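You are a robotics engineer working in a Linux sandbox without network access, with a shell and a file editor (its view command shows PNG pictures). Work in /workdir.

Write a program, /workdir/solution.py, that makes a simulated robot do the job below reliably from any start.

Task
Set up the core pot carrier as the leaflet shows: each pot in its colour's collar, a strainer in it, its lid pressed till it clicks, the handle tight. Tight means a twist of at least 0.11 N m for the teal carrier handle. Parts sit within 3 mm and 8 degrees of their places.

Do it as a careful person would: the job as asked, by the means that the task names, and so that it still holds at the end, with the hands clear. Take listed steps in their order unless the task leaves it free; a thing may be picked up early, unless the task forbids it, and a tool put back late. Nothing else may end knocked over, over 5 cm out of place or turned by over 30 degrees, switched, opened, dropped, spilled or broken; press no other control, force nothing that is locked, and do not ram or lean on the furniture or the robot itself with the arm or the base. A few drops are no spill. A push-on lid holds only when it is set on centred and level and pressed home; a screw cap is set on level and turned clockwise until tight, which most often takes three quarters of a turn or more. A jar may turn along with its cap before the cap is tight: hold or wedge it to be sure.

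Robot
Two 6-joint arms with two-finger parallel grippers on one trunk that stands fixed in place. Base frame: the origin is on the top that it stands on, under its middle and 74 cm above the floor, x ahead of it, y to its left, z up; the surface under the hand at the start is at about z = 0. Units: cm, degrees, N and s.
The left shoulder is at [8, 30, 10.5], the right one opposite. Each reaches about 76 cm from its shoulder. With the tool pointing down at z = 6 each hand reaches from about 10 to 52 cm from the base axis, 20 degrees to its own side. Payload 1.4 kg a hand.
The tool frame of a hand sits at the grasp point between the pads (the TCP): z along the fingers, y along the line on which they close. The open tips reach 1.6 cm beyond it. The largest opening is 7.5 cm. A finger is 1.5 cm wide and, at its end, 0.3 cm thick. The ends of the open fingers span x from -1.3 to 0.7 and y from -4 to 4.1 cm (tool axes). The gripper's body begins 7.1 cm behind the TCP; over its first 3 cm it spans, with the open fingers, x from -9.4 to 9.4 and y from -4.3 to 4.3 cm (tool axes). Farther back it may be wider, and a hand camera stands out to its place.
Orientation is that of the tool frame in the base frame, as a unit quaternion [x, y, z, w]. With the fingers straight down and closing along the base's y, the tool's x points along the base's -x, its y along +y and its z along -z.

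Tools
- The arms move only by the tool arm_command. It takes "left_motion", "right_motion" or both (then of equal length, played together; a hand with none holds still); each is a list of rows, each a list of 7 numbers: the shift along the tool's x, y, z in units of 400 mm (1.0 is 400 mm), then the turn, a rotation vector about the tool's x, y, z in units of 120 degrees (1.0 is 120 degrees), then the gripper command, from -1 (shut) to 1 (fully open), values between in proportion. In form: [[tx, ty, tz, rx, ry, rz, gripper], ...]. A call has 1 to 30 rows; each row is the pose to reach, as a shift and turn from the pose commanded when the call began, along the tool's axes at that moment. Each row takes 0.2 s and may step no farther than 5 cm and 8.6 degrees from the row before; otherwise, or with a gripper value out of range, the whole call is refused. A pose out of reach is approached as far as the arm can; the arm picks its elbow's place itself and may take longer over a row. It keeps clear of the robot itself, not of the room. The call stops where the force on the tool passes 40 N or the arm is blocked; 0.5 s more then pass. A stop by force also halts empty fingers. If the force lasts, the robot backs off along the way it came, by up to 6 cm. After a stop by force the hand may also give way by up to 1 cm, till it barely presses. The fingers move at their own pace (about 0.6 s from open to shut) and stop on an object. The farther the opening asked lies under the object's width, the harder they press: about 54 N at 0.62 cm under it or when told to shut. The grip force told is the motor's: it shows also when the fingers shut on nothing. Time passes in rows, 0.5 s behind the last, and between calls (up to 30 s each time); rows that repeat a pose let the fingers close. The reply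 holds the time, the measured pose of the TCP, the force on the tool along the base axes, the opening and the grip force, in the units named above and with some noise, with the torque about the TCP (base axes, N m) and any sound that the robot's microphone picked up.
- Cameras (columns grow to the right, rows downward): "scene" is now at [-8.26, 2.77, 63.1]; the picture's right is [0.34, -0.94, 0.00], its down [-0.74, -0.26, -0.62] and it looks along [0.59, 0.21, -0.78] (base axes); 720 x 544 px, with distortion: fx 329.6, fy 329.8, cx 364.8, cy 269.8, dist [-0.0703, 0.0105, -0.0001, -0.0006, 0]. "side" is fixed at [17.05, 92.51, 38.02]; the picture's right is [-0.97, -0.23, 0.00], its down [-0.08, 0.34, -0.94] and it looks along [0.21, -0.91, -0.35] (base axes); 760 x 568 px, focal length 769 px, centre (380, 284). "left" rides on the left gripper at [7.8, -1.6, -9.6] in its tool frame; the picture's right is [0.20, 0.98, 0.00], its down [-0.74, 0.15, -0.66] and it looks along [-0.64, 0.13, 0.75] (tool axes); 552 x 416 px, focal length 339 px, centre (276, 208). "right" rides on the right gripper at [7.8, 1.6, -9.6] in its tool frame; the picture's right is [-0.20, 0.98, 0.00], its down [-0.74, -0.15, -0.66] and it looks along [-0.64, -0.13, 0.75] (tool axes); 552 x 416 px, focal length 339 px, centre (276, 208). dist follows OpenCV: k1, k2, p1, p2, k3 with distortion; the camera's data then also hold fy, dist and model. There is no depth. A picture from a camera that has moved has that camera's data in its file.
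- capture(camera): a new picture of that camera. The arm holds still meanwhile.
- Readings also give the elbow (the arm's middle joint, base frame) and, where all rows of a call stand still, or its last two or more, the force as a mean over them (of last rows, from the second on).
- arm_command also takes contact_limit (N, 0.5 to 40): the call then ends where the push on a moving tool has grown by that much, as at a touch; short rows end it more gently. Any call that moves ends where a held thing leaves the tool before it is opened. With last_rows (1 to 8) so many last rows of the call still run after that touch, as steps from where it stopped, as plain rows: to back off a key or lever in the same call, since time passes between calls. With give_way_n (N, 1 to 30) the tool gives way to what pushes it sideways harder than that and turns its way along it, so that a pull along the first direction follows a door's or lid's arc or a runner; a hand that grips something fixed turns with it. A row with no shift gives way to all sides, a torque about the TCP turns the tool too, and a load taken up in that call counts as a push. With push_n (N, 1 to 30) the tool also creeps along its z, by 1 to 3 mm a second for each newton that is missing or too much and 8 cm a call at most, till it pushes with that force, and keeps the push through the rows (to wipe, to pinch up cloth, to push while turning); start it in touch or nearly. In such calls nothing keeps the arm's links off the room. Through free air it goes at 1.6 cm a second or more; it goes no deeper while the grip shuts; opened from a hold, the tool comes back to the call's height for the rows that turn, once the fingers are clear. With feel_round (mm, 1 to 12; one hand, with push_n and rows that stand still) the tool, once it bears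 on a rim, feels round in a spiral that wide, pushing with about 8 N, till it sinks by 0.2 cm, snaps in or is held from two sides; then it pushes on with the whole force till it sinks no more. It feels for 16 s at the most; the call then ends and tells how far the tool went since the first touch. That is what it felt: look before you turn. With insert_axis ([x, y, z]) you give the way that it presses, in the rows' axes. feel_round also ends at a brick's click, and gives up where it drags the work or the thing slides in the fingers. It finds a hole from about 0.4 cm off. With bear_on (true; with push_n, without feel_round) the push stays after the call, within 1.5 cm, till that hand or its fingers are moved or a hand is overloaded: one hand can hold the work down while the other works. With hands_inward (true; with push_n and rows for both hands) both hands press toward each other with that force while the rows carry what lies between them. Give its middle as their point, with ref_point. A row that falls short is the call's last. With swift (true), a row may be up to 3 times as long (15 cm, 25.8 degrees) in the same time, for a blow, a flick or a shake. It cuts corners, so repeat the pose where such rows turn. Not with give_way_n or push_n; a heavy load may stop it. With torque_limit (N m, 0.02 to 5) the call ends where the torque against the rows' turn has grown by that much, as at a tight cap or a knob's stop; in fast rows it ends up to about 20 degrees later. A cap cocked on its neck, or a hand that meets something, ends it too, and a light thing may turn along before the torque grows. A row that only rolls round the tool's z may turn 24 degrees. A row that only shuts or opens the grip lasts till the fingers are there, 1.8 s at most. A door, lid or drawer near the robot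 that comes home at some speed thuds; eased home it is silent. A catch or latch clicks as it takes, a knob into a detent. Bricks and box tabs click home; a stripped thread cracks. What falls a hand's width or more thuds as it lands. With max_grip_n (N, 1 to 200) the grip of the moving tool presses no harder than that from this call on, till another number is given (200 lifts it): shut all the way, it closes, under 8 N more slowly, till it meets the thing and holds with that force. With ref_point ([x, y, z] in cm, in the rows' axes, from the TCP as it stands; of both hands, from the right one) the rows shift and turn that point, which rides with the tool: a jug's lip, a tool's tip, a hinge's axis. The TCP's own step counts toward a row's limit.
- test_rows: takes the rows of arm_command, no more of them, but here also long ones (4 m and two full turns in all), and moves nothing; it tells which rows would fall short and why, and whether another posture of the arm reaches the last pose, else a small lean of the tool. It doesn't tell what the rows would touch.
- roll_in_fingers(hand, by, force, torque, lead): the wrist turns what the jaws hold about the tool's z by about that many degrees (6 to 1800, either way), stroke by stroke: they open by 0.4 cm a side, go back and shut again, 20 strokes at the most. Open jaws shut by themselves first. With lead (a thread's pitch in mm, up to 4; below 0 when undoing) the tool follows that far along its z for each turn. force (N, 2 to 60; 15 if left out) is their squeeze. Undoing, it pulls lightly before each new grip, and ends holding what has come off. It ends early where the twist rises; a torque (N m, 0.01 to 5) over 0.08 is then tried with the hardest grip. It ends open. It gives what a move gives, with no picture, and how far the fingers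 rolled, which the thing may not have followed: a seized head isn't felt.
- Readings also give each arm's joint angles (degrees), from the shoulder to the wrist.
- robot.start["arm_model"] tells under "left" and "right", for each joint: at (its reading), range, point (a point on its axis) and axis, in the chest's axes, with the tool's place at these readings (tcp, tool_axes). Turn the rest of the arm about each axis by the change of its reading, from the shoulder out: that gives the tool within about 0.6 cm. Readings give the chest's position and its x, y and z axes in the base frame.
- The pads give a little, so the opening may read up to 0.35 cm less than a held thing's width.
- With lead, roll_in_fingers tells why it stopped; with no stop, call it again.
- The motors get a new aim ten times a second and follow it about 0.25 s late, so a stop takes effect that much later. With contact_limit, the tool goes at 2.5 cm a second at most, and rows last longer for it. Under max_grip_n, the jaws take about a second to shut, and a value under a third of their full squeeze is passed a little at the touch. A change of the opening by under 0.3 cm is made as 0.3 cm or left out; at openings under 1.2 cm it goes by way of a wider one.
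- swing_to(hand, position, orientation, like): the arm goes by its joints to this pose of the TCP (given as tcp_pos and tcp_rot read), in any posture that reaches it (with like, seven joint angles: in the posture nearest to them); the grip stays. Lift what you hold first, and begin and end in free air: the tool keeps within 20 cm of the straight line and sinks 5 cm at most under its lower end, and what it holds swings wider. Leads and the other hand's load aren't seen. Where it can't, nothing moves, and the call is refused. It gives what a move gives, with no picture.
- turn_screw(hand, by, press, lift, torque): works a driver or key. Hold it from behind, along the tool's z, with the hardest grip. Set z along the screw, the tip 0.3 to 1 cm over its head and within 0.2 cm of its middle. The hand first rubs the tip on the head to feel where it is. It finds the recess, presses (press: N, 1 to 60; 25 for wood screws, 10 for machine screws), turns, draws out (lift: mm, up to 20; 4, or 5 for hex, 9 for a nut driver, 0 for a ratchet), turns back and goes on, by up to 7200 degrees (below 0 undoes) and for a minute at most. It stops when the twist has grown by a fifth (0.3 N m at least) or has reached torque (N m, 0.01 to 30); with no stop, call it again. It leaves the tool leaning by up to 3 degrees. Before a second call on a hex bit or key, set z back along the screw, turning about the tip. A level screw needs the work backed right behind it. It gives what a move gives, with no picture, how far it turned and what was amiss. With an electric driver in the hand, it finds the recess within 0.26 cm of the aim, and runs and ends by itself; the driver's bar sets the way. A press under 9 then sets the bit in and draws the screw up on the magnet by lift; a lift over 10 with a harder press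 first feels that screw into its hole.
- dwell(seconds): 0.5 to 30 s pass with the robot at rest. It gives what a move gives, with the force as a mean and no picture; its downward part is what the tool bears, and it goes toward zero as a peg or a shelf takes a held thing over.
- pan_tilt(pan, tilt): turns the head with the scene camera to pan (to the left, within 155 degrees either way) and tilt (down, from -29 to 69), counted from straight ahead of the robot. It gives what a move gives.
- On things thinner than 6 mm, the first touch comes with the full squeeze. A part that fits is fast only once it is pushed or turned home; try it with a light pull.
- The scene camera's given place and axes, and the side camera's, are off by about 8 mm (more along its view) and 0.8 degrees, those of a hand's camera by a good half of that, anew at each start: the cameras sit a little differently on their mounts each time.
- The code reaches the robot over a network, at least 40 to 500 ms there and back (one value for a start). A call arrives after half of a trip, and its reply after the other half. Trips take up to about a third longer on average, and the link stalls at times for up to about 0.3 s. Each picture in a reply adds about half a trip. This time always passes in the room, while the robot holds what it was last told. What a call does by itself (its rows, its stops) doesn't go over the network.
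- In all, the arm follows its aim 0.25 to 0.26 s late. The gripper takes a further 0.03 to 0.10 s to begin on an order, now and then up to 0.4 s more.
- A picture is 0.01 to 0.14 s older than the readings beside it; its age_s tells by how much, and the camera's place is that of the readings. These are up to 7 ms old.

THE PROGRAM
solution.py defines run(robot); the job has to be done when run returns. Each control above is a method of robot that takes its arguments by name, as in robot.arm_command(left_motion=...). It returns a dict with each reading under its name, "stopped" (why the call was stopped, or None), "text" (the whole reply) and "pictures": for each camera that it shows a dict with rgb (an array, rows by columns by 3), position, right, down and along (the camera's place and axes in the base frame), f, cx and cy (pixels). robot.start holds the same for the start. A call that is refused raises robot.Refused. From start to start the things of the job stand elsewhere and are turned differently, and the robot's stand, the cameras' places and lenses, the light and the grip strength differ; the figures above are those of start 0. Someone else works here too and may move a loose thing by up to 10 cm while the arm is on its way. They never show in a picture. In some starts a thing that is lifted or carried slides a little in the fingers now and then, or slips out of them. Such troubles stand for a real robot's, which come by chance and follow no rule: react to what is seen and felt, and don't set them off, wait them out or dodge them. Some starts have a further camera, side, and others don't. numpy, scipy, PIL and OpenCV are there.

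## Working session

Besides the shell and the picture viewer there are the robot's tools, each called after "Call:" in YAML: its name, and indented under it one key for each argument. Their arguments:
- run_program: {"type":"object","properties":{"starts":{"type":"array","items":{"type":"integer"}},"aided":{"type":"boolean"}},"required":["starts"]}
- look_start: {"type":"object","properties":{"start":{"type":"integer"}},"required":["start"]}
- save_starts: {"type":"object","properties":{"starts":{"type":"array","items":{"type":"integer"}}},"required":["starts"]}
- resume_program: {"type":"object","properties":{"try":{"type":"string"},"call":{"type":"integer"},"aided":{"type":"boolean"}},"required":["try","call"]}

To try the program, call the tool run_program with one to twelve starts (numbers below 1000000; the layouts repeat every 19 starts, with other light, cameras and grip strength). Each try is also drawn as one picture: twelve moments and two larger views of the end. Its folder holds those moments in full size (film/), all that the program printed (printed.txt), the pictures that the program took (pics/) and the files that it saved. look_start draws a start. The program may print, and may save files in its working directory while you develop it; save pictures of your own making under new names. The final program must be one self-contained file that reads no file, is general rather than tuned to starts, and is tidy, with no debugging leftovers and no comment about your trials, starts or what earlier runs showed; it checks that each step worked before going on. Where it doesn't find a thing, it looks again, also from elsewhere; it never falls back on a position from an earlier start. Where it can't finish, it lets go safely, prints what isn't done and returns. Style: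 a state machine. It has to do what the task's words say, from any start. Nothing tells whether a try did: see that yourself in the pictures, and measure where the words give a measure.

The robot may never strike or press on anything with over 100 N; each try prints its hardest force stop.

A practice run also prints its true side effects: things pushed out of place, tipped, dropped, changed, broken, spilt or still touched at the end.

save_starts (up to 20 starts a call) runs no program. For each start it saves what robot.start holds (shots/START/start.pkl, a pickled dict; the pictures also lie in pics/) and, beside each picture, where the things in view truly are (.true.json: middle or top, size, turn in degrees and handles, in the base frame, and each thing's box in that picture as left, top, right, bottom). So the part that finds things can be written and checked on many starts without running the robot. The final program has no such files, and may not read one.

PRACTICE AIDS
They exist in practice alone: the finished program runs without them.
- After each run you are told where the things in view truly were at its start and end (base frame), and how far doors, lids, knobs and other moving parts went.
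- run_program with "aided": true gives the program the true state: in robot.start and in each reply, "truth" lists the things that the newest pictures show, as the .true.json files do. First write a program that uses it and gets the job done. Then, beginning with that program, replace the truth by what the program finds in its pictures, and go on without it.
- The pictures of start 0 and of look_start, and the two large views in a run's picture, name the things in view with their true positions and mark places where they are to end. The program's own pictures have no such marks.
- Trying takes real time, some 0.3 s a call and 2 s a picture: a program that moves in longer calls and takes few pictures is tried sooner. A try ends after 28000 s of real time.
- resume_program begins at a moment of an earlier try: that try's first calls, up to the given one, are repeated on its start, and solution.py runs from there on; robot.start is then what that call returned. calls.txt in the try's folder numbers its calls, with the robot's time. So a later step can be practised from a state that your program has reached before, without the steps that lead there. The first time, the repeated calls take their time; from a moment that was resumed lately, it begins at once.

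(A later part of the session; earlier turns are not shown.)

```bash
cd /workdir; grep -v "pic \|CHOOSE" runs/014_start9/notes.txt | cut -c1-200 | sed 's/arm r //' | awk '/^      at/{printf " at %.0f\n",$2; next} /^  #/{printf "%s%s",(p?"\n":""),$0; p=1; next} {print; p=0}' | grep -v '^$'
```

```text
      BAD disc sup 0.93/349 chi 51 step [0.   0.08 0.02] [ 0.1  0.1 -1.2] at [ 26.62 -20.13   0.  ] tilt 0.0
      BAD disc sup 0.93/349 chi 51 step [0.   0.08 0.02] [ 0.1  0.1 -1.2] at [ 26.62 -20.13   0.  ] tilt 0.0
      ok  disc sup 0.93/346 chi 1 step [0.11 0.18 0.02] [ 0.1 -0.   1.9] at [ 26.61 -20.07   0.  ] tilt 0.0
      ok  centre handle sup 0.73/211 chi 0 step [ 0.01  0.05 -0.09] [-0.  0.  0.] at [ 26.62 -20.06   1.28] tilt 0.0 loc [-0.   -0.01  1.28]
  #2 t636.2 n2 [ 26.54 -20.25   8.43] F [0.6 0.2 0.7] Tz 0.01 w 3.98 g 0.1   
  #3 t637.9 n2 [ 26.67 -20.21   8.48] F [1.2 1.  0.6] Tz 0.0 w 2.47 g 31.3   
  #4 t639.9 n6 [ 26.66 -20.19   8.29] F [-0.3  0.   7.3] Tz 0.29 w 2.47 g 31.4    at -13
  #5 t641.8 n6 [ 26.69 -20.14   8.21] F [-0.1 -0.4  5.9] Tz 0.33 w 2.47 g 31.3    at -27
  #6 t643.8 n6 [ 26.7  -20.16   8.12] F [-1.6 -0.2  5.4] Tz 0.25 w 2.47 g 30.6    at -43
  #7 t645.7 n6 [ 26.51 -20.26   8.09] F [-1.5 -2.1  5.1] Tz 0.3 w 2.5 g 31.9    at -57
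  #8 t647.6 n6 [ 26.43 -20.2    8.06] F [ 1.2 -1.3  8.3] Tz 0.42 w 2.47 g 31.7    at -72
  #9 t649.5 n6 [ 26.74 -20.12   8.06] F [ 1.2 -0.9  4.3] Tz 0.23 w 2.47 g 30.5    at -88
  #10 t651.4 n6 [ 26.75 -20.13   8.01] F [ 1.5 -1.   6.2] Tz 0.37 w 2.5 g 32.2    at -102
  #11 t653.3 n6 [ 26.97 -20.25   8.03] F [ 1.6 -1.1  7.1] Tz 0.36 w 2.47 g 31.2    at -117
   turned -117.22368606648288
  #12 t654.7 n3 [ 26.85 -20.11   8.21] F [-1.2 -1.6 -5.8] Tz 0.04 w 2.47 g 31.3   
  #13 t656.0 n2 [ 26.54 -19.99   8.32] F [-1.8 -1.3 -2.5] Tz 0.0 w 3.98 g 0.0   
  #14 t660.0 n16 [ 26.55 -20.16   8.74] F [1.  0.5 0.2] Tz -0.05 w 3.98 g 0.0         ok  disc sup 0.95/346 chi 2 step [-0.18  0.08  0.03] [ 0.1 -0.  -2.9] at [ 26.43 -20.     0.  ] tilt 0.0
      ok  centre handle sup 0.75/223 chi 0 step [ 0.01  0.05 -0.09] [-0.1  0.1  0. ] at [ 26.44 -19.98   1.26] tilt 0.1 loc [-0.01 -0.01  1.26]
   disc yaw -165.98346429415665 handle [-0.01 -0.01  1.26] 0.09045857316824794
  #16 t661.5 n2 [ 26.43 -20.07   8.57] F [0.6 1.  0.1] Tz -0.01 w 3.98 g 0.0   
  #17 t662.8 n2 [ 26.48 -20.04   8.58] F [0.7 0.4 0.5] Tz -0.04 w 2.42 g 53.5   
  #18 t665.0 n7 [ 26.52 -20.11   8.38] F [-1.8  1.8 13.6] Tz 0.46 w 2.45 g 53.7    at -11
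  #19 t666.9 n6 [ 26.54 -20.02   8.33] F [-1.4  0.9 12. ] Tz 0.52 w 2.45 g 54.3    at -26
  #20 t668.9 n6 [ 26.59 -19.97   8.29] F [-1.1  0.6 15.4] Tz 0.21 w 2.45 g 54.1    at -43
  #21 t670.8 n6 [ 26.59 -20.05   8.18] F [ 0.8 -0.8 13.4] Tz 0.45 w 2.47 g 53.8    at -57
  #22 t672.7 n6 [ 26.53 -20.09   8.08] F [ 0.9  0.  12.8] Tz 0.47 w 2.45 g 54.3    at -71
  #23 t674.6 n6 [ 26.75 -20.07   8.05] F [ 1.   0.1 12.5] Tz 0.71 w 2.5 g 53.9    at -85
  #24 t676.5 n6 [ 26.81 -20.11   8.01] F [ 2.1 -1.  14. ] Tz 0.69 w 2.47 g 54.2    at -100
  #25 t678.4 n6 [ 27.05 -20.25   8.  ] F [ 2.3 -1.7 14.1] Tz 0.49 w 2.5 g 53.8    at -116
   turned -116.14938039166816
  #26 t679.7 n3 [ 26.95 -20.2    8.18] F [-1.4 -1.6 -5.9] Tz -0.04 w 2.47 g 54.6   
  #27 t681.1 n2 [ 26.64 -20.04   8.22] F [-0.8  0.4 -1.2] Tz 0.01 w 3.96 g 0.1   
  #28 t685.0 n16 [ 26.07 -19.85   8.8 ] F [-0.1  0.1  0.1] Tz -0.02 w 3.96 g 0.0         ok  disc sup 0.95/349 chi 4 step [ 0.02 -0.04  0.01] [ 0.1  0.  -6.3] at [ 26.45 -20.03   0.  ] tilt 0.0
      ok  centre handle sup 0.72/206 chi 0 step [ 0.01  0.04 -0.07] [-0.1  0.1  0. ] at [ 26.46 -20.01   1.24] tilt 0.2 loc [-0.01 -0.02  1.23]
   disc yaw -172.2757565246096 handle [-0.01 -0.02  1.23] 0.16697809320836646
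  #30 t686.8 n3 [ 26.4  -20.05   8.72] F [-1.1 -0.2  0.1] Tz 0.02 w 3.96 g 0.1   
  #31 t688.1 n2 [ 26.54 -20.06   8.75] F [-0.8 -0.8  1. ] Tz 0.01 w 2.45 g 53.9   
  #32 t690.2 n7 [ 26.53 -20.08   8.37] F [-1.7  1.6 20.3] Tz 0.46 w 2.45 g 53.9    at -11
  #33 t692.1 n6 [ 26.6  -19.98   8.26] F [-1.8  1.3 20.1] Tz 0.32 w 2.45 g 53.8    at -28
  #34 t694.0 n6 [ 26.61 -20.04   8.09] F [-0.3  0.4 19.6] Tz 0.41 w 2.47 g 54.3    at -42
  #35 t695.9 n6 [ 26.59 -20.07   7.95] F [-0.7 -0.6 16.4] Tz 0.45 w 2.47 g 53.7    at -56
  #36 t697.8 n6 [ 26.46 -20.15   7.9 ] F [ 0.4 -1.1 18.8] Tz 0.82 w 2.5 g 54.3    at -70
  #37 t699.7 n6 [ 26.61 -20.14   7.83] F [ 0.5 -0.2 17.6] Tz 0.56 w 2.47 g 53.5    at -86
  #38 t701.6 n6 [ 26.82 -20.14   7.8 ] F [ 0.  -0.4 17.3] Tz 0.57 w 2.47 g 53.6    at -101
  #39 t703.6 n6 [ 27.01 -20.29   7.81] F [ 0.  -1.7 16.8] Tz 0.41 w 2.5 g 53.4    at -117
   turned -116.51238256221887
  #40 t705.0 n3 [ 26.24 -20.4    8.3 ] F [-0.8 -1.5 -7.1] Tz 0.01 w 2.5 g 53.6   
  #41 t706.3 n2 [ 26.36 -20.04   8.77] F [-0.5 -0.7 -1.2] Tz -0.01 w 4.01 g 0.1   
  #42 t710.2 n16 [ 26.21 -19.93   8.75] F [0.7 0.4 0.6] Tz -0.01 w 4.01 g 0.1         BAD disc sup 0.22/338 chi 4 step [-0.56 -0.18  0.04] [-0.   0.  -1.9] at [ 26.45 -20.03   0.  ] tilt 0.0
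      ok  disc sup 0.95/320 chi 13 step [-1.04 -0.25  0.01] [ 0.   0.  -4.3] at [ 25.44 -20.28   0.  ] tilt 0.0
      ok  centre handle sup 0.70/202 chi 0 step [-0.01  0.03 -0.06] [-0.1 -0.1  0. ] at [ 25.44 -20.25   1.22] tilt 0.2 loc [-0.   -0.02  1.22]
   disc yaw -176.60013669067112 handle [-0.   -0.02  1.22] 0.18602840585328598
  #44 t712.3 n4 [ 26.14 -20.01  12.83] F [ 0.5 -1.  -1. ] Tz -0.04 w 4.01 g 0.1   
  #45 t716.4 n17 [ 17.17 -20.92  12.13] F [0.2 0.3 0.3] Tz -0.02 w 7.49 g 0.1         ok  disc sup 0.90/611 chi 6 step [ 0.15 -0.13  0.02] [ 0.   0.1 -0.3] at [ 25.5  -20.35   0.  ] tilt 0.0
```

```bash
cd /workdir && ls && wc -l src/*.py && cat build.py && cat src/a_geometry.py
```

```text
build.py
dev
pics
runs
shots
solution.py
src
start0
tmp
  179 src/a_geometry.py
  429 src/b_vision.py
   76 src/c_belief.py
  221 src/d_arm.py
  357 src/e_bench.py
  263 src/f_plan.py
  436 src/g_job.py
 1961 total
import glob,sys
parts=[open(f).read().rstrip()+'\n' for f in sorted(glob.glob('/workdir/src/[a-y]_*.py'))]
for extra in sys.argv[1:]: parts.append(open('/workdir/dev/'+extra+'.py').read())
open('/workdir/solution.py','w').write('\n\n'.join(parts))
import cv2
import numpy as np
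from scipy.linalg import block_diag
from scipy.spatial.transform import Rotation

# Lengths are in cm and angles in degrees, except where a name or comment says otherwise.
UP = np.array([0.0, 0.0, 1.0])
COLOURS = ("red", "orange", "yellow", "green", "blue", "purple")  # clockwise round the disc
HUES = dict(red=0, orange=25, yellow=49, green=137, blue=218, purple=267, teal=184)

DISC_RADIUS, DISC_TOP, COLLAR_CIRCLE = 8.11, 1.3, 5.6
COLLAR_OUTER, COLLAR_INNER, COLLAR_TOP = 2.03, 1.69, 2.2
STUD_TOP, TRAY_TOP = 2.1, 0.37
SHAPES = dict(pot=(1.615, 2.97, 1.4), strainer=(1.295, 3.45, 1.06), lid=(1.905, 1.74, 1.66))  # radius, height, bore
HANDLE = ((1.19, 0.0, 1.18), (0.65, 1.18, 5.7), (1.12, 5.7, 5.88), (1.32, 5.88, 7.03), (1.12, 7.03, 7.2))  # radius, from, to
SEAT = dict(pot=DISC_TOP, strainer=1.78, lid=3.72, handle=DISC_TOP)  # height of a part's foot on the carrier
POT_RIM = SEAT["pot"] + SHAPES["pot"][1]


def unit(v):
    v = np.asarray(v, float)
    return v / np.maximum(np.linalg.norm(v, axis=-1, keepdims=True), 1e-12)


def wrap(angle):
    return (np.asarray(angle) + 180.0) % 360.0 - 180.0


def bearing(v):
    v = np.asarray(v)
    return np.degrees(np.arctan2(v[..., 1], v[..., 0]))


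def heading(angle):
    a = np.radians(angle)
    return np.stack([np.cos(a), np.sin(a), np.zeros_like(a)], -1)


def span(a, b):
    """Horizontal distance."""
    return np.linalg.norm(np.asarray(a)[..., :2] - np.asarray(b)[..., :2], axis=-1)


def at_height(p, z):
    return np.array([p[0], p[1], z], float)


def angle_between(a, b):
    return float(np.degrees(np.arccos(np.clip(unit(a) @ unit(b), -1, 1))))


def ramp(x, low, high):
    return np.clip((x - low) / (high - low), 0.0, 1.0)


def about(axis, angle):
    """Rotation matrices about the base axis 0, 1 or 2."""
    a = np.radians(angle)
    i, j = (axis + 1) % 3, (axis + 2) % 3
    m = np.zeros(np.shape(a) + (3, 3))
    m[..., axis, axis] = 1
    m[..., i, i] = m[..., j, j] = np.cos(a)
    m[..., j, i] = np.sin(a)
    m[..., i, j] = -np.sin(a)
    return m


def turn(rotvec):
    return Rotation.from_rotvec(rotvec).as_matrix()


def rotvec(matrix):
    return Rotation.from_matrix(matrix).as_rotvec()


def turn_onto(a, b):
    """The smallest rotation that takes direction a to direction b."""
    axis = np.cross(unit(a), unit(b))
    if np.linalg.norm(axis) < 1e-9:
        axis = np.cross(a, [0.6, 0.8, 0.1])
    return turn(unit(axis) * np.radians(angle_between(a, b)))


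def pointing(yaw, lean):
    """Tool axes with a level closing line: fingers down, their tips swung by lean toward yaw."""
    return about(2, yaw) @ about(1, 180.0 - np.asarray(lean, float))


class Pose:
    """Axes (as columns) and origin of a frame."""

    def __init__(self, axes, origin):
        self.R, self.p = np.array(axes, float), np.array(origin, float)

    def __matmul__(self, other):
        return Pose(self.R @ other.R, self.R @ other.p + self.p)

    def __call__(self, points):
        return np.asarray(points) @ self.R.T + self.p

    def inverse(self):
        return Pose(self.R.T, -self.R.T @ self.p)

    def shifted(self, shift):
        return Pose(self.R, self.p + shift)

    def moved(self, step):
        """Shifted by step[:3] and turned about its origin by the rotation vector step[3:] (radians)."""
        return Pose(turn(step[3:]) @ self.R, self.p + step[:3])

    def step_from(self, other):
        return np.r_[self.p - other.p, rotvec(self.R @ other.R.T)]

    @property
    def axis(self):
        return self.R[:, 2]


def upright(point, yaw=0.0):
    return Pose(about(2, yaw), point)


def bends(angles):
    """Turns the slopes of an arm's links into the angles between them."""
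    return np.concatenate([angles[..., :2], np.diff(angles[..., 1:4]), angles[..., 4:]], -1)


def unbend(angles):
    return np.concatenate([angles[..., :1], np.cumsum(angles[..., 1:4], -1), angles[..., 4:]], -1)


class Chain:
    """An arm's links. Its angles are: bearing of the arm's plane; slopes of upper arm, forearm and
    wrist link from the vertical; side lean and roll of the tool."""

    def __init__(self, model, chest):
        point, at = np.array(model["point"]) + chest, model["at"]
        axis, tool = np.array(model["axis"]), np.array(model["tool_axes"]).T
        wrist = point[5] + axis[5] * ((point[6] - point[5]) @ axis[5])
        self.base = at_height(point[0], 0.0)
        self.shoulder = (span(point[1], point[0]), point[1][2])
        self.links = np.linalg.norm([point[3] - point[1], point[4] - point[3], wrist - point[4]], axis=1)
        self.reach = tool.T @ (np.array(model["tcp"]) + chest - wrist)
        self.crook = at[1] + at[3] - angle_between(point[4] - point[3], UP)
        limits = np.array(model["range"])
        self.limits = np.array([np.sort(limits[0] * axis[0][2]), limits[1],
                                (self.crook + 14, limits[3][1]), limits[4], limits[5] - 90, limits[6]])

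    def joints(self, angles):
        """Places of shoulder, elbow, forearm's end and wrist."""
        out = heading(angles[..., 0])
        points = [self.base + out * self.shoulder[0] + UP * self.shoulder[1]]
        for k, length in enumerate(self.links):
            slope = np.radians(angles[..., k + 1, None])
            points.append(points[-1] + length * (out * np.sin(slope) + UP * np.cos(slope)))
        return points

    def forward(self, angles):
        R = about(2, angles[..., 0]) @ about(1, angles[..., 3]) @ about(0, angles[..., 4]) @ about(2, angles[..., 5])
        return R, self.joints(angles)[3] + R @ self.reach

    def inverse(self, R, p):
        wrist = p - R @ self.reach - self.base
        swing = bearing(wrist)
        M = about(2, -swing) @ R
        slope = np.arctan2(M[..., 0, 2], M[..., 2, 2]) % (2 * np.pi)
        out = np.hypot(wrist[..., 0], wrist[..., 1]) - self.shoulder[0] - self.links[2] * np.sin(slope)
        up = wrist[..., 2] - self.shoulder[1] - self.links[2] * np.cos(slope)
        far, (l1, l2) = np.hypot(out, up), self.links[:2]
        line = np.arctan2(out, up)
        upper = line - np.arccos(np.clip((far ** 2 + l1 ** 2 - l2 ** 2) / (2 * far * l1), -1, 1))
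        fore = line + np.arccos(np.clip((far ** 2 + l2 ** 2 - l1 ** 2) / (2 * far * l2), -1, 1))
        side, roll = -np.arcsin(np.clip(M[..., 1, 2], -1, 1)), np.arctan2(M[..., 1, 0], M[..., 1, 1])
        return np.stack([swing, *np.degrees([upper, fore, slope, side, roll])], -1)

    def margin(self, angles):
        """How far the nearest joint is from its end."""
        q = bends(angles) + (0, 0, self.crook, -self.crook, 0, 0)
        return np.minimum(q - self.limits[:, 0], self.limits[:, 1] - q).min(-1)
```

```bash
cd /workdir && cat src/b_vision.py
```

```text
# ---------------------------------------------------------------------------------------------- seeing

TABLE_TINT = np.array([0.195, 0.055])  # log of green over red and of green over blue
FINGER = np.array([(0.65, 0, 1.6), (-0.65, 0, 1.6), (0.65, 0.3, 1.6), (-0.65, 0.3, 1.6), (0.7, 0.8, 0), (-2.0, 0, 0),
                   (0.8, 2.2, -2.5), (-4.4, 0, -2.0), (0.9, 3.4, -4.8), (0.9, 0, -4.8), (-9.4, 0, -4.6)])


class Balance:
    """Keeps a camera's colour gains, taken from the table top whenever enough of it is in view."""

    def __init__(self):
        self.gains = np.ones(3, np.float32)

    def __call__(self, rgb):
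        pixels = cv2.GaussianBlur(rgb, (0, 0), 1.5)[::3, ::3].reshape(-1, 3) + 1
        tint = np.log(pixels[:, 1:2] / pixels[:, ::2])
        table = (abs(tint.mean(1) - 0.14) < 0.06) & (abs(tint[:, 0] - tint[:, 1] - 0.14) < 0.28) & (pixels[:, 1] > 90)
        if table.mean() > 0.04:
            middle = np.median(tint[table], 0)
            for _ in range(4):
                near = table & (np.linalg.norm(tint - middle, axis=1) < 0.05)
                middle = tint[near].mean(0) if near.any() else middle
            if near.mean() > 0.03:
                cast = middle - TABLE_TINT
                self.gains = np.float32(np.exp([cast[0], 0, cast[1]]) * 180 / np.percentile(pixels[near, 1], 80))
        return rgb * self.gains


class View:
    """A picture with the believed pose of its camera."""

    def __init__(self, picture, camera):
        self.camera, self.pose = camera, camera.pose()
        self.focal = np.array([picture["f"], picture.get("fy", picture["f"])])
        self.centre = np.array([picture["cx"], picture["cy"]]) - 0.5
        self.lens = np.array(picture.get("dist", np.zeros(5)), float)
        rgb = camera.balance(np.asarray(picture["rgb"], np.float32))
        self.rgb = cv2.GaussianBlur(rgb, (0, 0), 0.7)
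        self.hsv = cv2.split(cv2.cvtColor(cv2.GaussianBlur(rgb, (0, 0), 1.0) / 255, cv2.COLOR_RGB2HSV))
        self.clear = np.ones(rgb.shape[:2], np.float32)
        self.maps = {}

    def project(self, points):
        q = (np.asarray(points) - self.pose.p) @ self.pose.R
        xy = np.clip(q[..., :2] / np.maximum(q[..., 2:], 0.1), -50, 50)
        r2 = np.minimum(np.sum(xy * xy, -1, keepdims=True), 3)
        return xy * (1 + r2 * (self.lens[0] + r2 * self.lens[1])) * self.focal + self.centre

    def rays(self, pixels):
        xy = seen = (np.asarray(pixels, float) - self.centre) / self.focal
        for _ in range(8):
            r2 = np.sum(xy * xy, -1, keepdims=True)
            xy = seen / (1 + r2 * (self.lens[0] + r2 * self.lens[1]))
        return unit(np.concatenate([xy, np.ones_like(xy[..., :1])], -1)) @ self.pose.R.T

    def on_level(self, pixels, z):
        """Where the rays through the pixels meet the level z."""
        rays = self.rays(pixels)
        return self.pose.p + rays * (z - self.pose.p[2]) / np.minimum(rays[..., 2:], -1e-3)

    def blind(self, points, margin=3):
        """Marks what the hull of the points covers as not to be trusted."""
        depth = (points - self.pose.p) @ self.pose.axis - 1.0
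        front, back = points[depth > 0], points[depth <= 0, None]
        if len(front):
            share = depth[depth > 0] / (depth[depth > 0] - depth[depth <= 0, None])
            points = np.vstack([front, *(front + share[..., None] * (back - front))])
            hull = cv2.convexHull(np.round(self.project(points)).astype(np.int32))
            cv2.fillConvexPoly(self.clear, hull, 0)
            cv2.polylines(self.clear, [hull], True, 0, 2 * margin)

    @staticmethod
    def sample(image, pixels):
        flat = np.float32(pixels).reshape(-1, 2)
        grid = np.resize(flat, (len(flat) // 512 + 1, 512, 2))
        values = cv2.remap(image, grid, None, cv2.INTER_LINEAR, borderMode=cv2.BORDER_CONSTANT)
        return values.reshape((-1,) + image.shape[2:])[:len(flat)].reshape(np.shape(pixels)[:-1] + image.shape[2:])

    def like(self, stuff):
        """For each pixel, from 0 to 1, how much it looks like the stuff."""
        if stuff not in self.maps:
            hue, sat, val = self.hsv

            def tone(middle, inner, outer):
                return ramp(abs(wrap(hue - middle)), outer, inner)

            if stuff in HUES:
                width = dict(red=9, orange=8, yellow=9, teal=10, blue=12).get(stuff, 18)
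                found = tone(HUES[stuff], width, width + 7) * ramp(sat, 0.28, 0.42) * ramp(sat * val, 0.03, 0.06)
            elif stuff.startswith("faint "):
                found = tone(HUES[stuff[6:]], 10, 18) * ramp(sat, 0.10, 0.30) * ramp(sat * val, 0.03, 0.06)
            elif stuff == "lid":
                found = tone(205, 14, 24) * ramp(sat, 0.09, 0.15) * ramp(sat, 0.55, 0.42) * ramp(val, 0.17, 0.26)
            elif stuff == "strainer":
                found = ramp(sat, 0.16, 0.10) * ramp(val, 0.26, 0.38)
            elif stuff == "disc":
                found = ramp(sat, 0.13, 0.07) * ramp(val, 0.3, 0.45)
            elif stuff == "table":
                found = tone(158, 22, 35) * ramp(sat, 0.07, 0.12) * ramp(sat, 0.42, 0.32) * ramp(val, 0.22, 0.32)
            elif stuff == "tray":
                found = ramp(sat * val, 0.09, 0.05) * ramp(val, 0.40, 0.32)
            elif stuff == "paper":
                found = tone(45, 25, 45) * ramp(sat, 0.015, 0.04) * ramp(sat, 0.3, 0.22) * ramp(val, 0.3, 0.45)
            elif stuff == "cloth":
                found = tone(335, 14, 22) * ramp(sat, 0.14, 0.22) * ramp(sat, 0.7, 0.6)
            else:
                found = np.maximum(self.like("table"), self.like("tray"))
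            self.maps[stuff] = np.float32(found)
        return self.maps[stuff]


class Drum:
    """A cylinder along the z of its frame; with a bore it is open at the top, or at the bottom if it is a lid."""

    def __init__(self, stuff, radius, low, high, bore=0.0, middle=(0, 0), through=False, weight=1.0):
        self.stuff, self.radius, self.low, self.high, self.bore = stuff, radius, low, high, bore
        self.middle, self.through, self.weight = np.array([middle[0], middle[1], 0.0]), through, weight

    def distance(self, points):
        out = span(points, self.middle) - self.radius
        up = np.maximum(points[..., 2] - self.high, self.low - points[..., 2])
        return np.hypot(np.maximum(out, 0), np.maximum(up, 0)) + np.minimum(np.maximum(out, up), 0)

    def hides(self, points, eye):
        """Which points it covers as seen from eye, all in its own frame."""
        start, way = points - self.middle, eye - points
        a = np.sum(way[:, :2] ** 2, 1) + 1e-9
        b = np.sum(start[:, :2] * way[:, :2], 1)
        square = b * b - a * (np.sum(start[:, :2] ** 2, 1) - self.radius ** 2)
        root, rise = np.sqrt(np.maximum(square, 0)), np.where(abs(way[:, 2]) < 1e-6, 1e-6, way[:, 2])
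        ends = (np.array([[self.low], [self.high]]) - start[:, 2]) / rise
        enter = np.maximum(np.maximum((-b - root) / a, ends.min(0)), 0.002)
        return (square > 0) & (enter < np.minimum(np.minimum((-b + root) / a, ends.max(0)), 1))

    def edges(self, eye):
        """Points on its visible edges, their tangents, the ways out of it, and which are creases."""
        ring = heading(np.arange(0, 360, 7.5 if self.radius < 5 else 4))
        along = np.cross(UP, ring)
        sight = eye - self.middle
        near_z, far_z = (self.high, self.low) if sight[2] > (self.low + self.high) / 2 else (self.low, self.high)
        capped = not self.low < sight[2] < self.high
        facing = (ring @ sight - self.radius) / np.linalg.norm(sight - UP * near_z)
        end = UP * np.sign(near_z - far_z)
        parts = [(ring * self.radius + UP * far_z, along, ring - end, facing > 0.04, False),
                 (ring * self.radius + UP * near_z, along, ring + end, (facing < -0.04) & capped, False),
                 (ring * self.radius + UP * near_z, along, ring - end, (facing > 0.2) & capped, True),
                 (ring * self.radius + UP * near_z, along, ring + end, (facing > 0.04) & (not capped), False)]
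        if self.bore and capped and near_z == (self.low if self.stuff == "lid" else self.high):
            parts.append((ring * self.bore + UP * near_z, along, -ring, facing > 0.25, not self.through))
            if self.through:
                parts.append((ring * self.bore + UP * far_z, along, -ring, facing < -0.3, False))
            else:
                parts.append((ring * self.bore + UP * near_z, along, -ring, facing <= 0.25, True))
        away = np.hypot(sight[0], sight[1])
        if away > 1.2 * self.radius and self.high - self.low > 1:
            levels = np.arange(self.low + 0.2, self.high - 0.1, 0.2)[:, None] * UP
            for sign in (-1, 1):
                out = np.tile(heading(bearing(sight) + sign * np.degrees(np.arccos(self.radius / away))), (len(levels), 1))
                parts.append((out * self.radius + levels, out * 0 + UP, out, np.ones(len(out), bool), False))
        points, tangents, outs = (np.vstack([part[k][part[3]] for part in parts]) for k in range(3))
        return points + self.middle, tangents, outs, np.concatenate([np.full(part[3].sum(), part[4]) for part in parts])


class Tips:
    """The outline of both fingertips at an opening, as the hand's own camera sees it."""

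    stuff, weight = "tray", 1.0
    CORNERS = np.array([(0.48, 0.63, 0), (0.54, 0.275, 1.6), (0.54, 0, 1.6), (-0.59, 0, 1.6), (-2.08, 0.02, 0),
                        (-3.5, 0.14, -1.5)])
    SIDES = ((10, (0, 1, 0)), (3, (1, 0, 1)), (5, (0, -1, 0)), (10, (0, -1, 0)), (10, (0, -1, 0)))

    def __init__(self, opening):
        self.opening = opening

    def edges(self, eye):
        rows = []
        for mirror in ((1, 1, 1), (1, -1, 1)):
            corners = (self.CORNERS + (0, self.opening / 2, 0)) * mirror
            for first, second, (count, out) in zip(corners, corners[1:], self.SIDES):
                for share in (np.arange(count) + 0.5) / count:
                    rows.append((first + share * (second - first), unit(second - first), np.multiply(out, mirror)))
        return (*np.array(rows).transpose(1, 0, 2), np.zeros(len(rows), bool))


class Fit:
    """A pose found in a picture, what the picture tells about it, and how much of the outline bore it out."""

    def __init__(self, pose, information, hits, count):
        self.pose, self.information, self.hits, self.count = pose, information, hits, count
        self.support, self.merit, self.surprise = hits / max(count, 1), hits - 0.6 * (count - hits), 0.0


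def visible_edges(view, drums, pose, screens):
    """The edge samples of drums at pose that neither they nor the screens (drum, pose) hide."""
    eye, rows = pose.inverse()(view.pose.p), []
    for drum in drums:
        points, tangents, outs, crease = drum.edges(eye)
        keep = np.ones(len(points), bool)
        for other in drums:
            if other is not drum and not other.through:
                keep &= ~other.hides(points + 0.03 * outs, eye)
        rows.append((points[keep], tangents[keep], outs[keep], crease[keep],
                     np.full(keep.sum(), drum.stuff, object), np.full(keep.sum(), drum.weight)))
    points, tangents, outs, crease, stuff, weight = (np.concatenate(column) for column in zip(*rows))
    world = pose(points)
    pixels = view.project(world)
    along = unit(view.project(world + 0.01 * tangents @ pose.R.T) - pixels)
    normals = np.stack([-along[:, 1], along[:, 0]], 1)
    normals *= np.sign(np.sum(normals * (view.project(world + 0.01 * outs @ pose.R.T) - pixels), 1))[:, None]
    keep = np.minimum(view.sample(view.clear, pixels + 3 * normals), view.sample(view.clear, pixels - 3 * normals)) > 0.99
    for drum, place in screens:
        keep &= ~drum.hides(place.inverse()(world), place.inverse()(view.pose.p))
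    return points[keep], pixels[keep], normals[keep], crease[keep], stuff[keep], weight[keep]


def search_edges(view, pixels, normals, crease, stuff, reach):
    """Looks along each normal for its edge; gives the offsets in pixels and how sure each is."""
    steps = np.arange(-reach - 3, reach + 3.01, 0.5)
    lines = pixels[:, None] + steps[:, None] * normals[:, None]
    colour, likeness = view.sample(view.rgb, lines), np.zeros(lines.shape[:2], np.float32)
    for name in set(stuff):
        likeness[stuff == name] = view.sample(view.like(name), lines[stuff == name])
    change = (colour[:, 4:-8] + colour[:, 5:-7] - colour[:, 7:-5] - colour[:, 8:-4]) / 2
    inside = np.maximum(likeness[:, 1:-11], likeness[:, 3:-9])
    outside = np.minimum(likeness[:, 11:-1], likeness[:, 12:])
    strength = np.where(crease[:, None], np.maximum(change.sum(2), 0) * 0.58, np.linalg.norm(change, axis=2))
    plain = crease | (stuff == "strainer")
    merit = strength * (0.1 + inside * np.where(plain[:, None], 1.0, 1.0 - 0.8 * outside))
    steps = steps[6:-6]
    merit *= np.exp(-0.5 * (steps / reach) ** 2) * (view.sample(view.clear, lines[:, 6:-6]) > 0.99)
    merit[:, 1:-1] *= (strength[:, 1:-1] >= strength[:, :-2]) & (strength[:, 1:-1] > strength[:, 2:])
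    best, row = merit[:, 1:-1].argmax(1) + 1, np.arange(len(pixels))
    before, peak, after = strength[row, best - 1], strength[row, best], strength[row, best + 1]
    offset = steps[best] + np.clip(0.25 * (before - after) / np.minimum(before - 2 * peak + after, -1e-6), -0.5, 0.5)
    return offset, ramp(merit[row, best], 2.0, 9.0)


def pose_slopes(view, world, pivot):
    """How the pixels of points move with a step of the frame at pivot that carries them."""
    pixels = view.project(world)
    by_shift = np.stack([(view.project(world + 1e-3 * e) - pixels) / 1e-3 for e in np.eye(3)], -1)
    return np.concatenate([by_shift, np.cross((world - pivot)[:, None], by_shift)], -1)


def spread(shift, tilt):
    """A covariance for steps of a pose."""
    return np.diag(np.r_[np.broadcast_to(shift, 3), np.radians(np.broadcast_to(tilt, 3))] ** 2)


def fit_outline(view, drums, prior, doubt, screens=(), reaches=(7, 5, 3, 2.5, 2), start=None):
    """Moves the drums from prior (doubt is its covariance) till their edges lie on the picture's."""
    pose, stiffness = start or prior, np.linalg.inv(doubt)
    for reach in reaches:
        points, pixels, normals, crease, stuff, weight = visible_edges(view, drums, pose, screens)
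        if len(points) < 12:
            return Fit(pose, np.zeros((6, 6)), 0, len(points))
        offset, sure = search_edges(view, pixels, normals, crease, stuff, reach)
        targets, width = pixels + offset[:, None] * normals, max(0.7, 0.3 * reach)
        for _ in range(4):
            world = pose(points)
            miss = np.sum((targets - view.project(world)) * normals, 1)
            slopes = np.einsum("ni,nij->nj", normals, pose_slopes(view, world, pose.p))
            weights = weight * sure / (1 + (miss / width) ** 2) ** 2 / max(1.0, width) ** 2
            information = slopes.T @ (slopes * weights[:, None])
            pull = slopes.T @ (weights * miss) - stiffness @ pose.step_from(prior)
            pose = pose.moved(np.linalg.solve(information + stiffness, pull))
    return Fit(pose, information, float(np.sum(sure * (abs(miss) < 1.2))), len(points))


def template_score(view, places, samples, stuff):
    """Mean likeness of the samples (toward the camera, across, up) round each place, and the share in view."""
    toward = heading(bearing(view.pose.p - places))
    frames = np.stack([toward, np.cross(UP, toward), toward * 0 + UP], 1)
    pixels = view.project(places[:, None] + np.asarray(samples, float) @ frames)
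    clear = view.sample(view.clear, pixels)
    return (view.sample(view.like(stuff), pixels) * clear).sum(1) / np.maximum(clear.sum(1), 1), clear.mean(1)


def arc(radius, z, first=0, last=330, step=30):
    return heading(np.arange(first, last + 1, step)) * radius + UP * z


def collar_offset(colour):
    return heading(-60.0 * COLOURS.index(colour)) * COLLAR_CIRCLE


def part_drums(kind, colour=None):
    if kind == "handle":
        return [Drum("teal", *piece) for piece in HANDLE]
    radius, height, bore = SHAPES[kind]
    return [Drum(colour or kind, radius, 0, height, bore)]


def carrier_drums(filled):
    """The disc and its collars; filled tells for each colour the kinds that are in place."""
    drums = [Drum("disc", DISC_RADIUS, DISC_TOP - 0.01, DISC_TOP, through=True, weight=0.4)]
    return drums + [Drum(colour, COLLAR_OUTER, DISC_TOP, COLLAR_TOP, 0 if filled[colour] else COLLAR_INNER,
                         collar_offset(colour), not filled[colour]) for colour in COLOURS]


def search_disc(view, filled, around, extent):
    """Finds the ring of colours near a place. Gives its rough pose, its score and the collars' places."""
    step, maps = 0.3, []
    grid = level_grid(around, extent + 8, step)
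    for colour in COLOURS:
        stuff = "faint " + colour if np.linalg.norm(view.pose.p - at_height(around, 0)) > 40 else colour
        tinted = cv2.dilate(view.like(stuff), np.ones((25, 25), np.uint8))
        near = view.sample(tinted, view.project(grid + heading(bearing(view.pose.p - grid)) * 1.9 + UP * 2)) > 0.5
        near |= view.sample(tinted, view.project(grid + UP * 3)) > 0.5
        if filled[colour]:
            inner = np.vstack([arc(1.9, 2.2, -90, 90), arc(2.05, 1.7, -60, 60), arc(1.6, 2.7, -60, 60)])
            outer = np.vstack([arc(2.7, DISC_TOP, -90, 90), arc(1.0, SEAT["lid"] + 1.8)[:12 * ("lid" in filled[colour])]])
            if "lid" not in filled[colour]:
                inner = np.vstack([inner, arc(1.5, POT_RIM, -90, 90)])
                outer = np.vstack([outer, arc(2.2, POT_RIM, 120, 240)])
        else:
            inner = np.vstack([arc(1.88, COLLAR_TOP), arc(2.05, 1.75, -60, 60)])
            outer = np.vstack([arc(0.5, 1.75), arc(2.7, DISC_TOP, -90, 90), arc(2.7, COLLAR_TOP, 90, 270)])
        score = np.zeros(grid.shape[:2], np.float32)
        if near.any():
            found, share = template_score(view, grid[near], inner, stuff)
            spill = template_score(view, grid[near], outer, stuff)[0]
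            score[near] = np.maximum(found - 1.5 * spill, 0) * ramp(share, 0.15, 0.7)
        maps.append(cv2.GaussianBlur(score, (0, 0), 0.7))
    wide = [cv2.GaussianBlur(cv2.dilate(m, np.ones((3, 3), np.uint8)), (0, 0), 1.0) for m in maps]
    pad, best = int(7 / step), (-1, None)
    for yaw in np.arange(0.0, 360, 3):
        shifts = [np.round((about(2, yaw) @ collar_offset(c))[:2] / step).astype(int) + pad for c in COLOURS]
        size = len(grid) - 2 * pad
        total = sum(m[i:i + size, j:j + size] for m, (i, j) in zip(wide, shifts))
        i, j = np.unravel_index(total.argmax(), total.shape)
        if total[i, j] > best[0]:
            best = (float(total[i, j]), upright(grid[i + pad, j + pad], yaw))
    collars = {}
    for colour, score in zip(COLOURS, maps):
        score = score * (span(grid, best[1](collar_offset(colour))) < 1.3)
        if score.max() > 0.3:
            top = score > 0.85 * score.max()
            collars[colour] = np.average(grid[top], 0, score[top])
    return best[1], best[0], collars


def pose_from_collars(view, collars, prior, doubt, start):
    """The disc's pose that puts its collars where they were seen."""
    pose, stiffness = start, np.linalg.inv(doubt)
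    points = np.array([collar_offset(c) for c in collars]) + 2 * UP
    targets = view.project(np.array(list(collars.values())) + 2 * UP)
    for _ in range(6):
        miss = targets - view.project(pose(points))
        slopes = pose_slopes(view, pose(points), pose.p).reshape(-1, 6)
        weights = np.repeat(1 / (9 + np.sum(miss ** 2, 1) / 4), 2)
        pull = slopes.T @ (weights * miss.ravel()) - stiffness @ pose.step_from(prior)
        pose = pose.moved(np.linalg.solve(slopes.T @ (slopes * weights[:, None]) + stiffness, pull))
    return pose


def level_grid(around, extent, step):
    ticks = np.arange(-extent, extent + step / 2, step)
    return np.stack(np.meshgrid(ticks + around[0], ticks + around[1], [0.0], indexing="ij"), -1)[:, :, 0]


def search_standing(view, kind, stuff, places):
    """The places where an upright part seems to stand, the likeliest first."""
    radius, height, _ = SHAPES[kind]
    places = places[view.sample(view.like(stuff), view.project(places + UP * 0.7 * height)) > 0.3]
    if not len(places):
        return []
    inner = np.vstack([arc(radius - 0.2, height, 0, 320, 40), arc(radius, 0.5, -60, 60), arc(radius, height - 0.4, -60, 60),
                       arc(radius / 2, height, 0, 270, 90)])
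    outer = np.vstack([arc(radius + 0.6, 0.0, -90, 90), arc(radius + 0.6, height, 90, 270),
                       arc(radius + 0.5, height / 2, 90, 270, 180)])
    found, share = template_score(view, places, inner, stuff)
    score = (found - 1.2 * template_score(view, places, outer, stuff)[0]) * ramp(share, 0.3, 0.7)
    peaks = []
    while score.max() > 0.3 and len(peaks) < 12:
        near = span(places, places[score.argmax()]) < 1.6 * radius
        top = near & (score > 0.9 * score.max())
        peaks.append(np.average(places[top], 0, score[top]))
        score[near] = 0
    return peaks


def patches(mask, least):
    """The pixels (column, row) of each connected patch, the largest first."""
    _, labels, stats, _ = cv2.connectedComponentsWithStats(np.uint8(mask))
    order = 1 + np.argsort(-stats[1:, cv2.CC_STAT_AREA])
    return [np.argwhere(labels == k)[:, ::-1] for k in order if stats[k, cv2.CC_STAT_AREA] >= least]


def table_outline(view):
    """Points round the part of the table top that is in view."""
    mask = cv2.morphologyEx(np.uint8(view.like("table") > 0.8), cv2.MORPH_OPEN, np.ones((9, 9), np.uint8))
    found = patches(mask, 2500)
    return np.float32(view.on_level(np.vstack(found)[::7], 0.0)[:, :2]) if found else np.zeros((0, 2), np.float32)


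LEAFLET_WIDTH, LEAFLET_HEIGHT, LEAFLET_LEAN = 41.5, 30.0, 28.0


def search_leaflet(view):
    """The frame of the leaflet's face, at the middle of its foot with x into it, or None."""
    def face(across, up):
        return np.array([(0, a * LEAFLET_WIDTH / 2, u) for a in across for u in up]) @ about(1, LEAFLET_LEAN).T

    row = np.linspace(-0.95, 0.95, 12)
    paper = cv2.dilate(view.like("paper"), np.ones((5, 5), np.uint8))
    groups = ((face(row, (4, 11, 18, 25, 28.5)), paper, 1.5), (face((-1.12, 1.12), (4, 11, 18, 25)), paper, -0.7),
              (face(row, (0.6, 1.5)), view.like("table"), -1.0), (face(row, (0,)) - (0.6, 0, 0), view.like("table"), 0.6),
              (face((-1.06, 1.06), (0.5, 2)), view.like("table"), 0.3), (face((-0.97, 0.97), (0.8, 2)), view.like("table"), -0.3))
    seeds = np.argwhere(cv2.blur(paper, (61, 61)) > 0.45)[::50, ::-1]
    if not len(seeds):
        return None
    seeds = view.on_level(seeds, LEAFLET_HEIGHT * 0.45)
    seeds = seeds[span(seeds, np.zeros(3)) < 95]
    if not len(seeds):
        return None
    place = np.median(seeds, 0)
    yaw = bearing(place)
    for extent, step, turns in ((18, 1.5, np.arange(-60, 61, 5)), (2, 0.33, np.arange(-5, 5.1, 1))):
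        places, scores = level_grid(place, extent, step).reshape(-1, 3), []
        for change in turns:
            scores.append(0)
            for points, image, weight in groups:
                pixels = view.project(places[:, None] + points @ about(2, yaw + change).T)
                clear = view.sample(view.clear, pixels)
                scores[-1] += weight * (view.sample(image, pixels) * clear).sum(1) / (clear.sum(1) + 1)
        k, m = np.unravel_index(np.argmax(scores), np.shape(scores))
        place, yaw = places[m], yaw + turns[k]
    return Pose(about(2, yaw) @ about(1, LEAFLET_LEAN), place) if np.max(scores) > 1.0 else None
```

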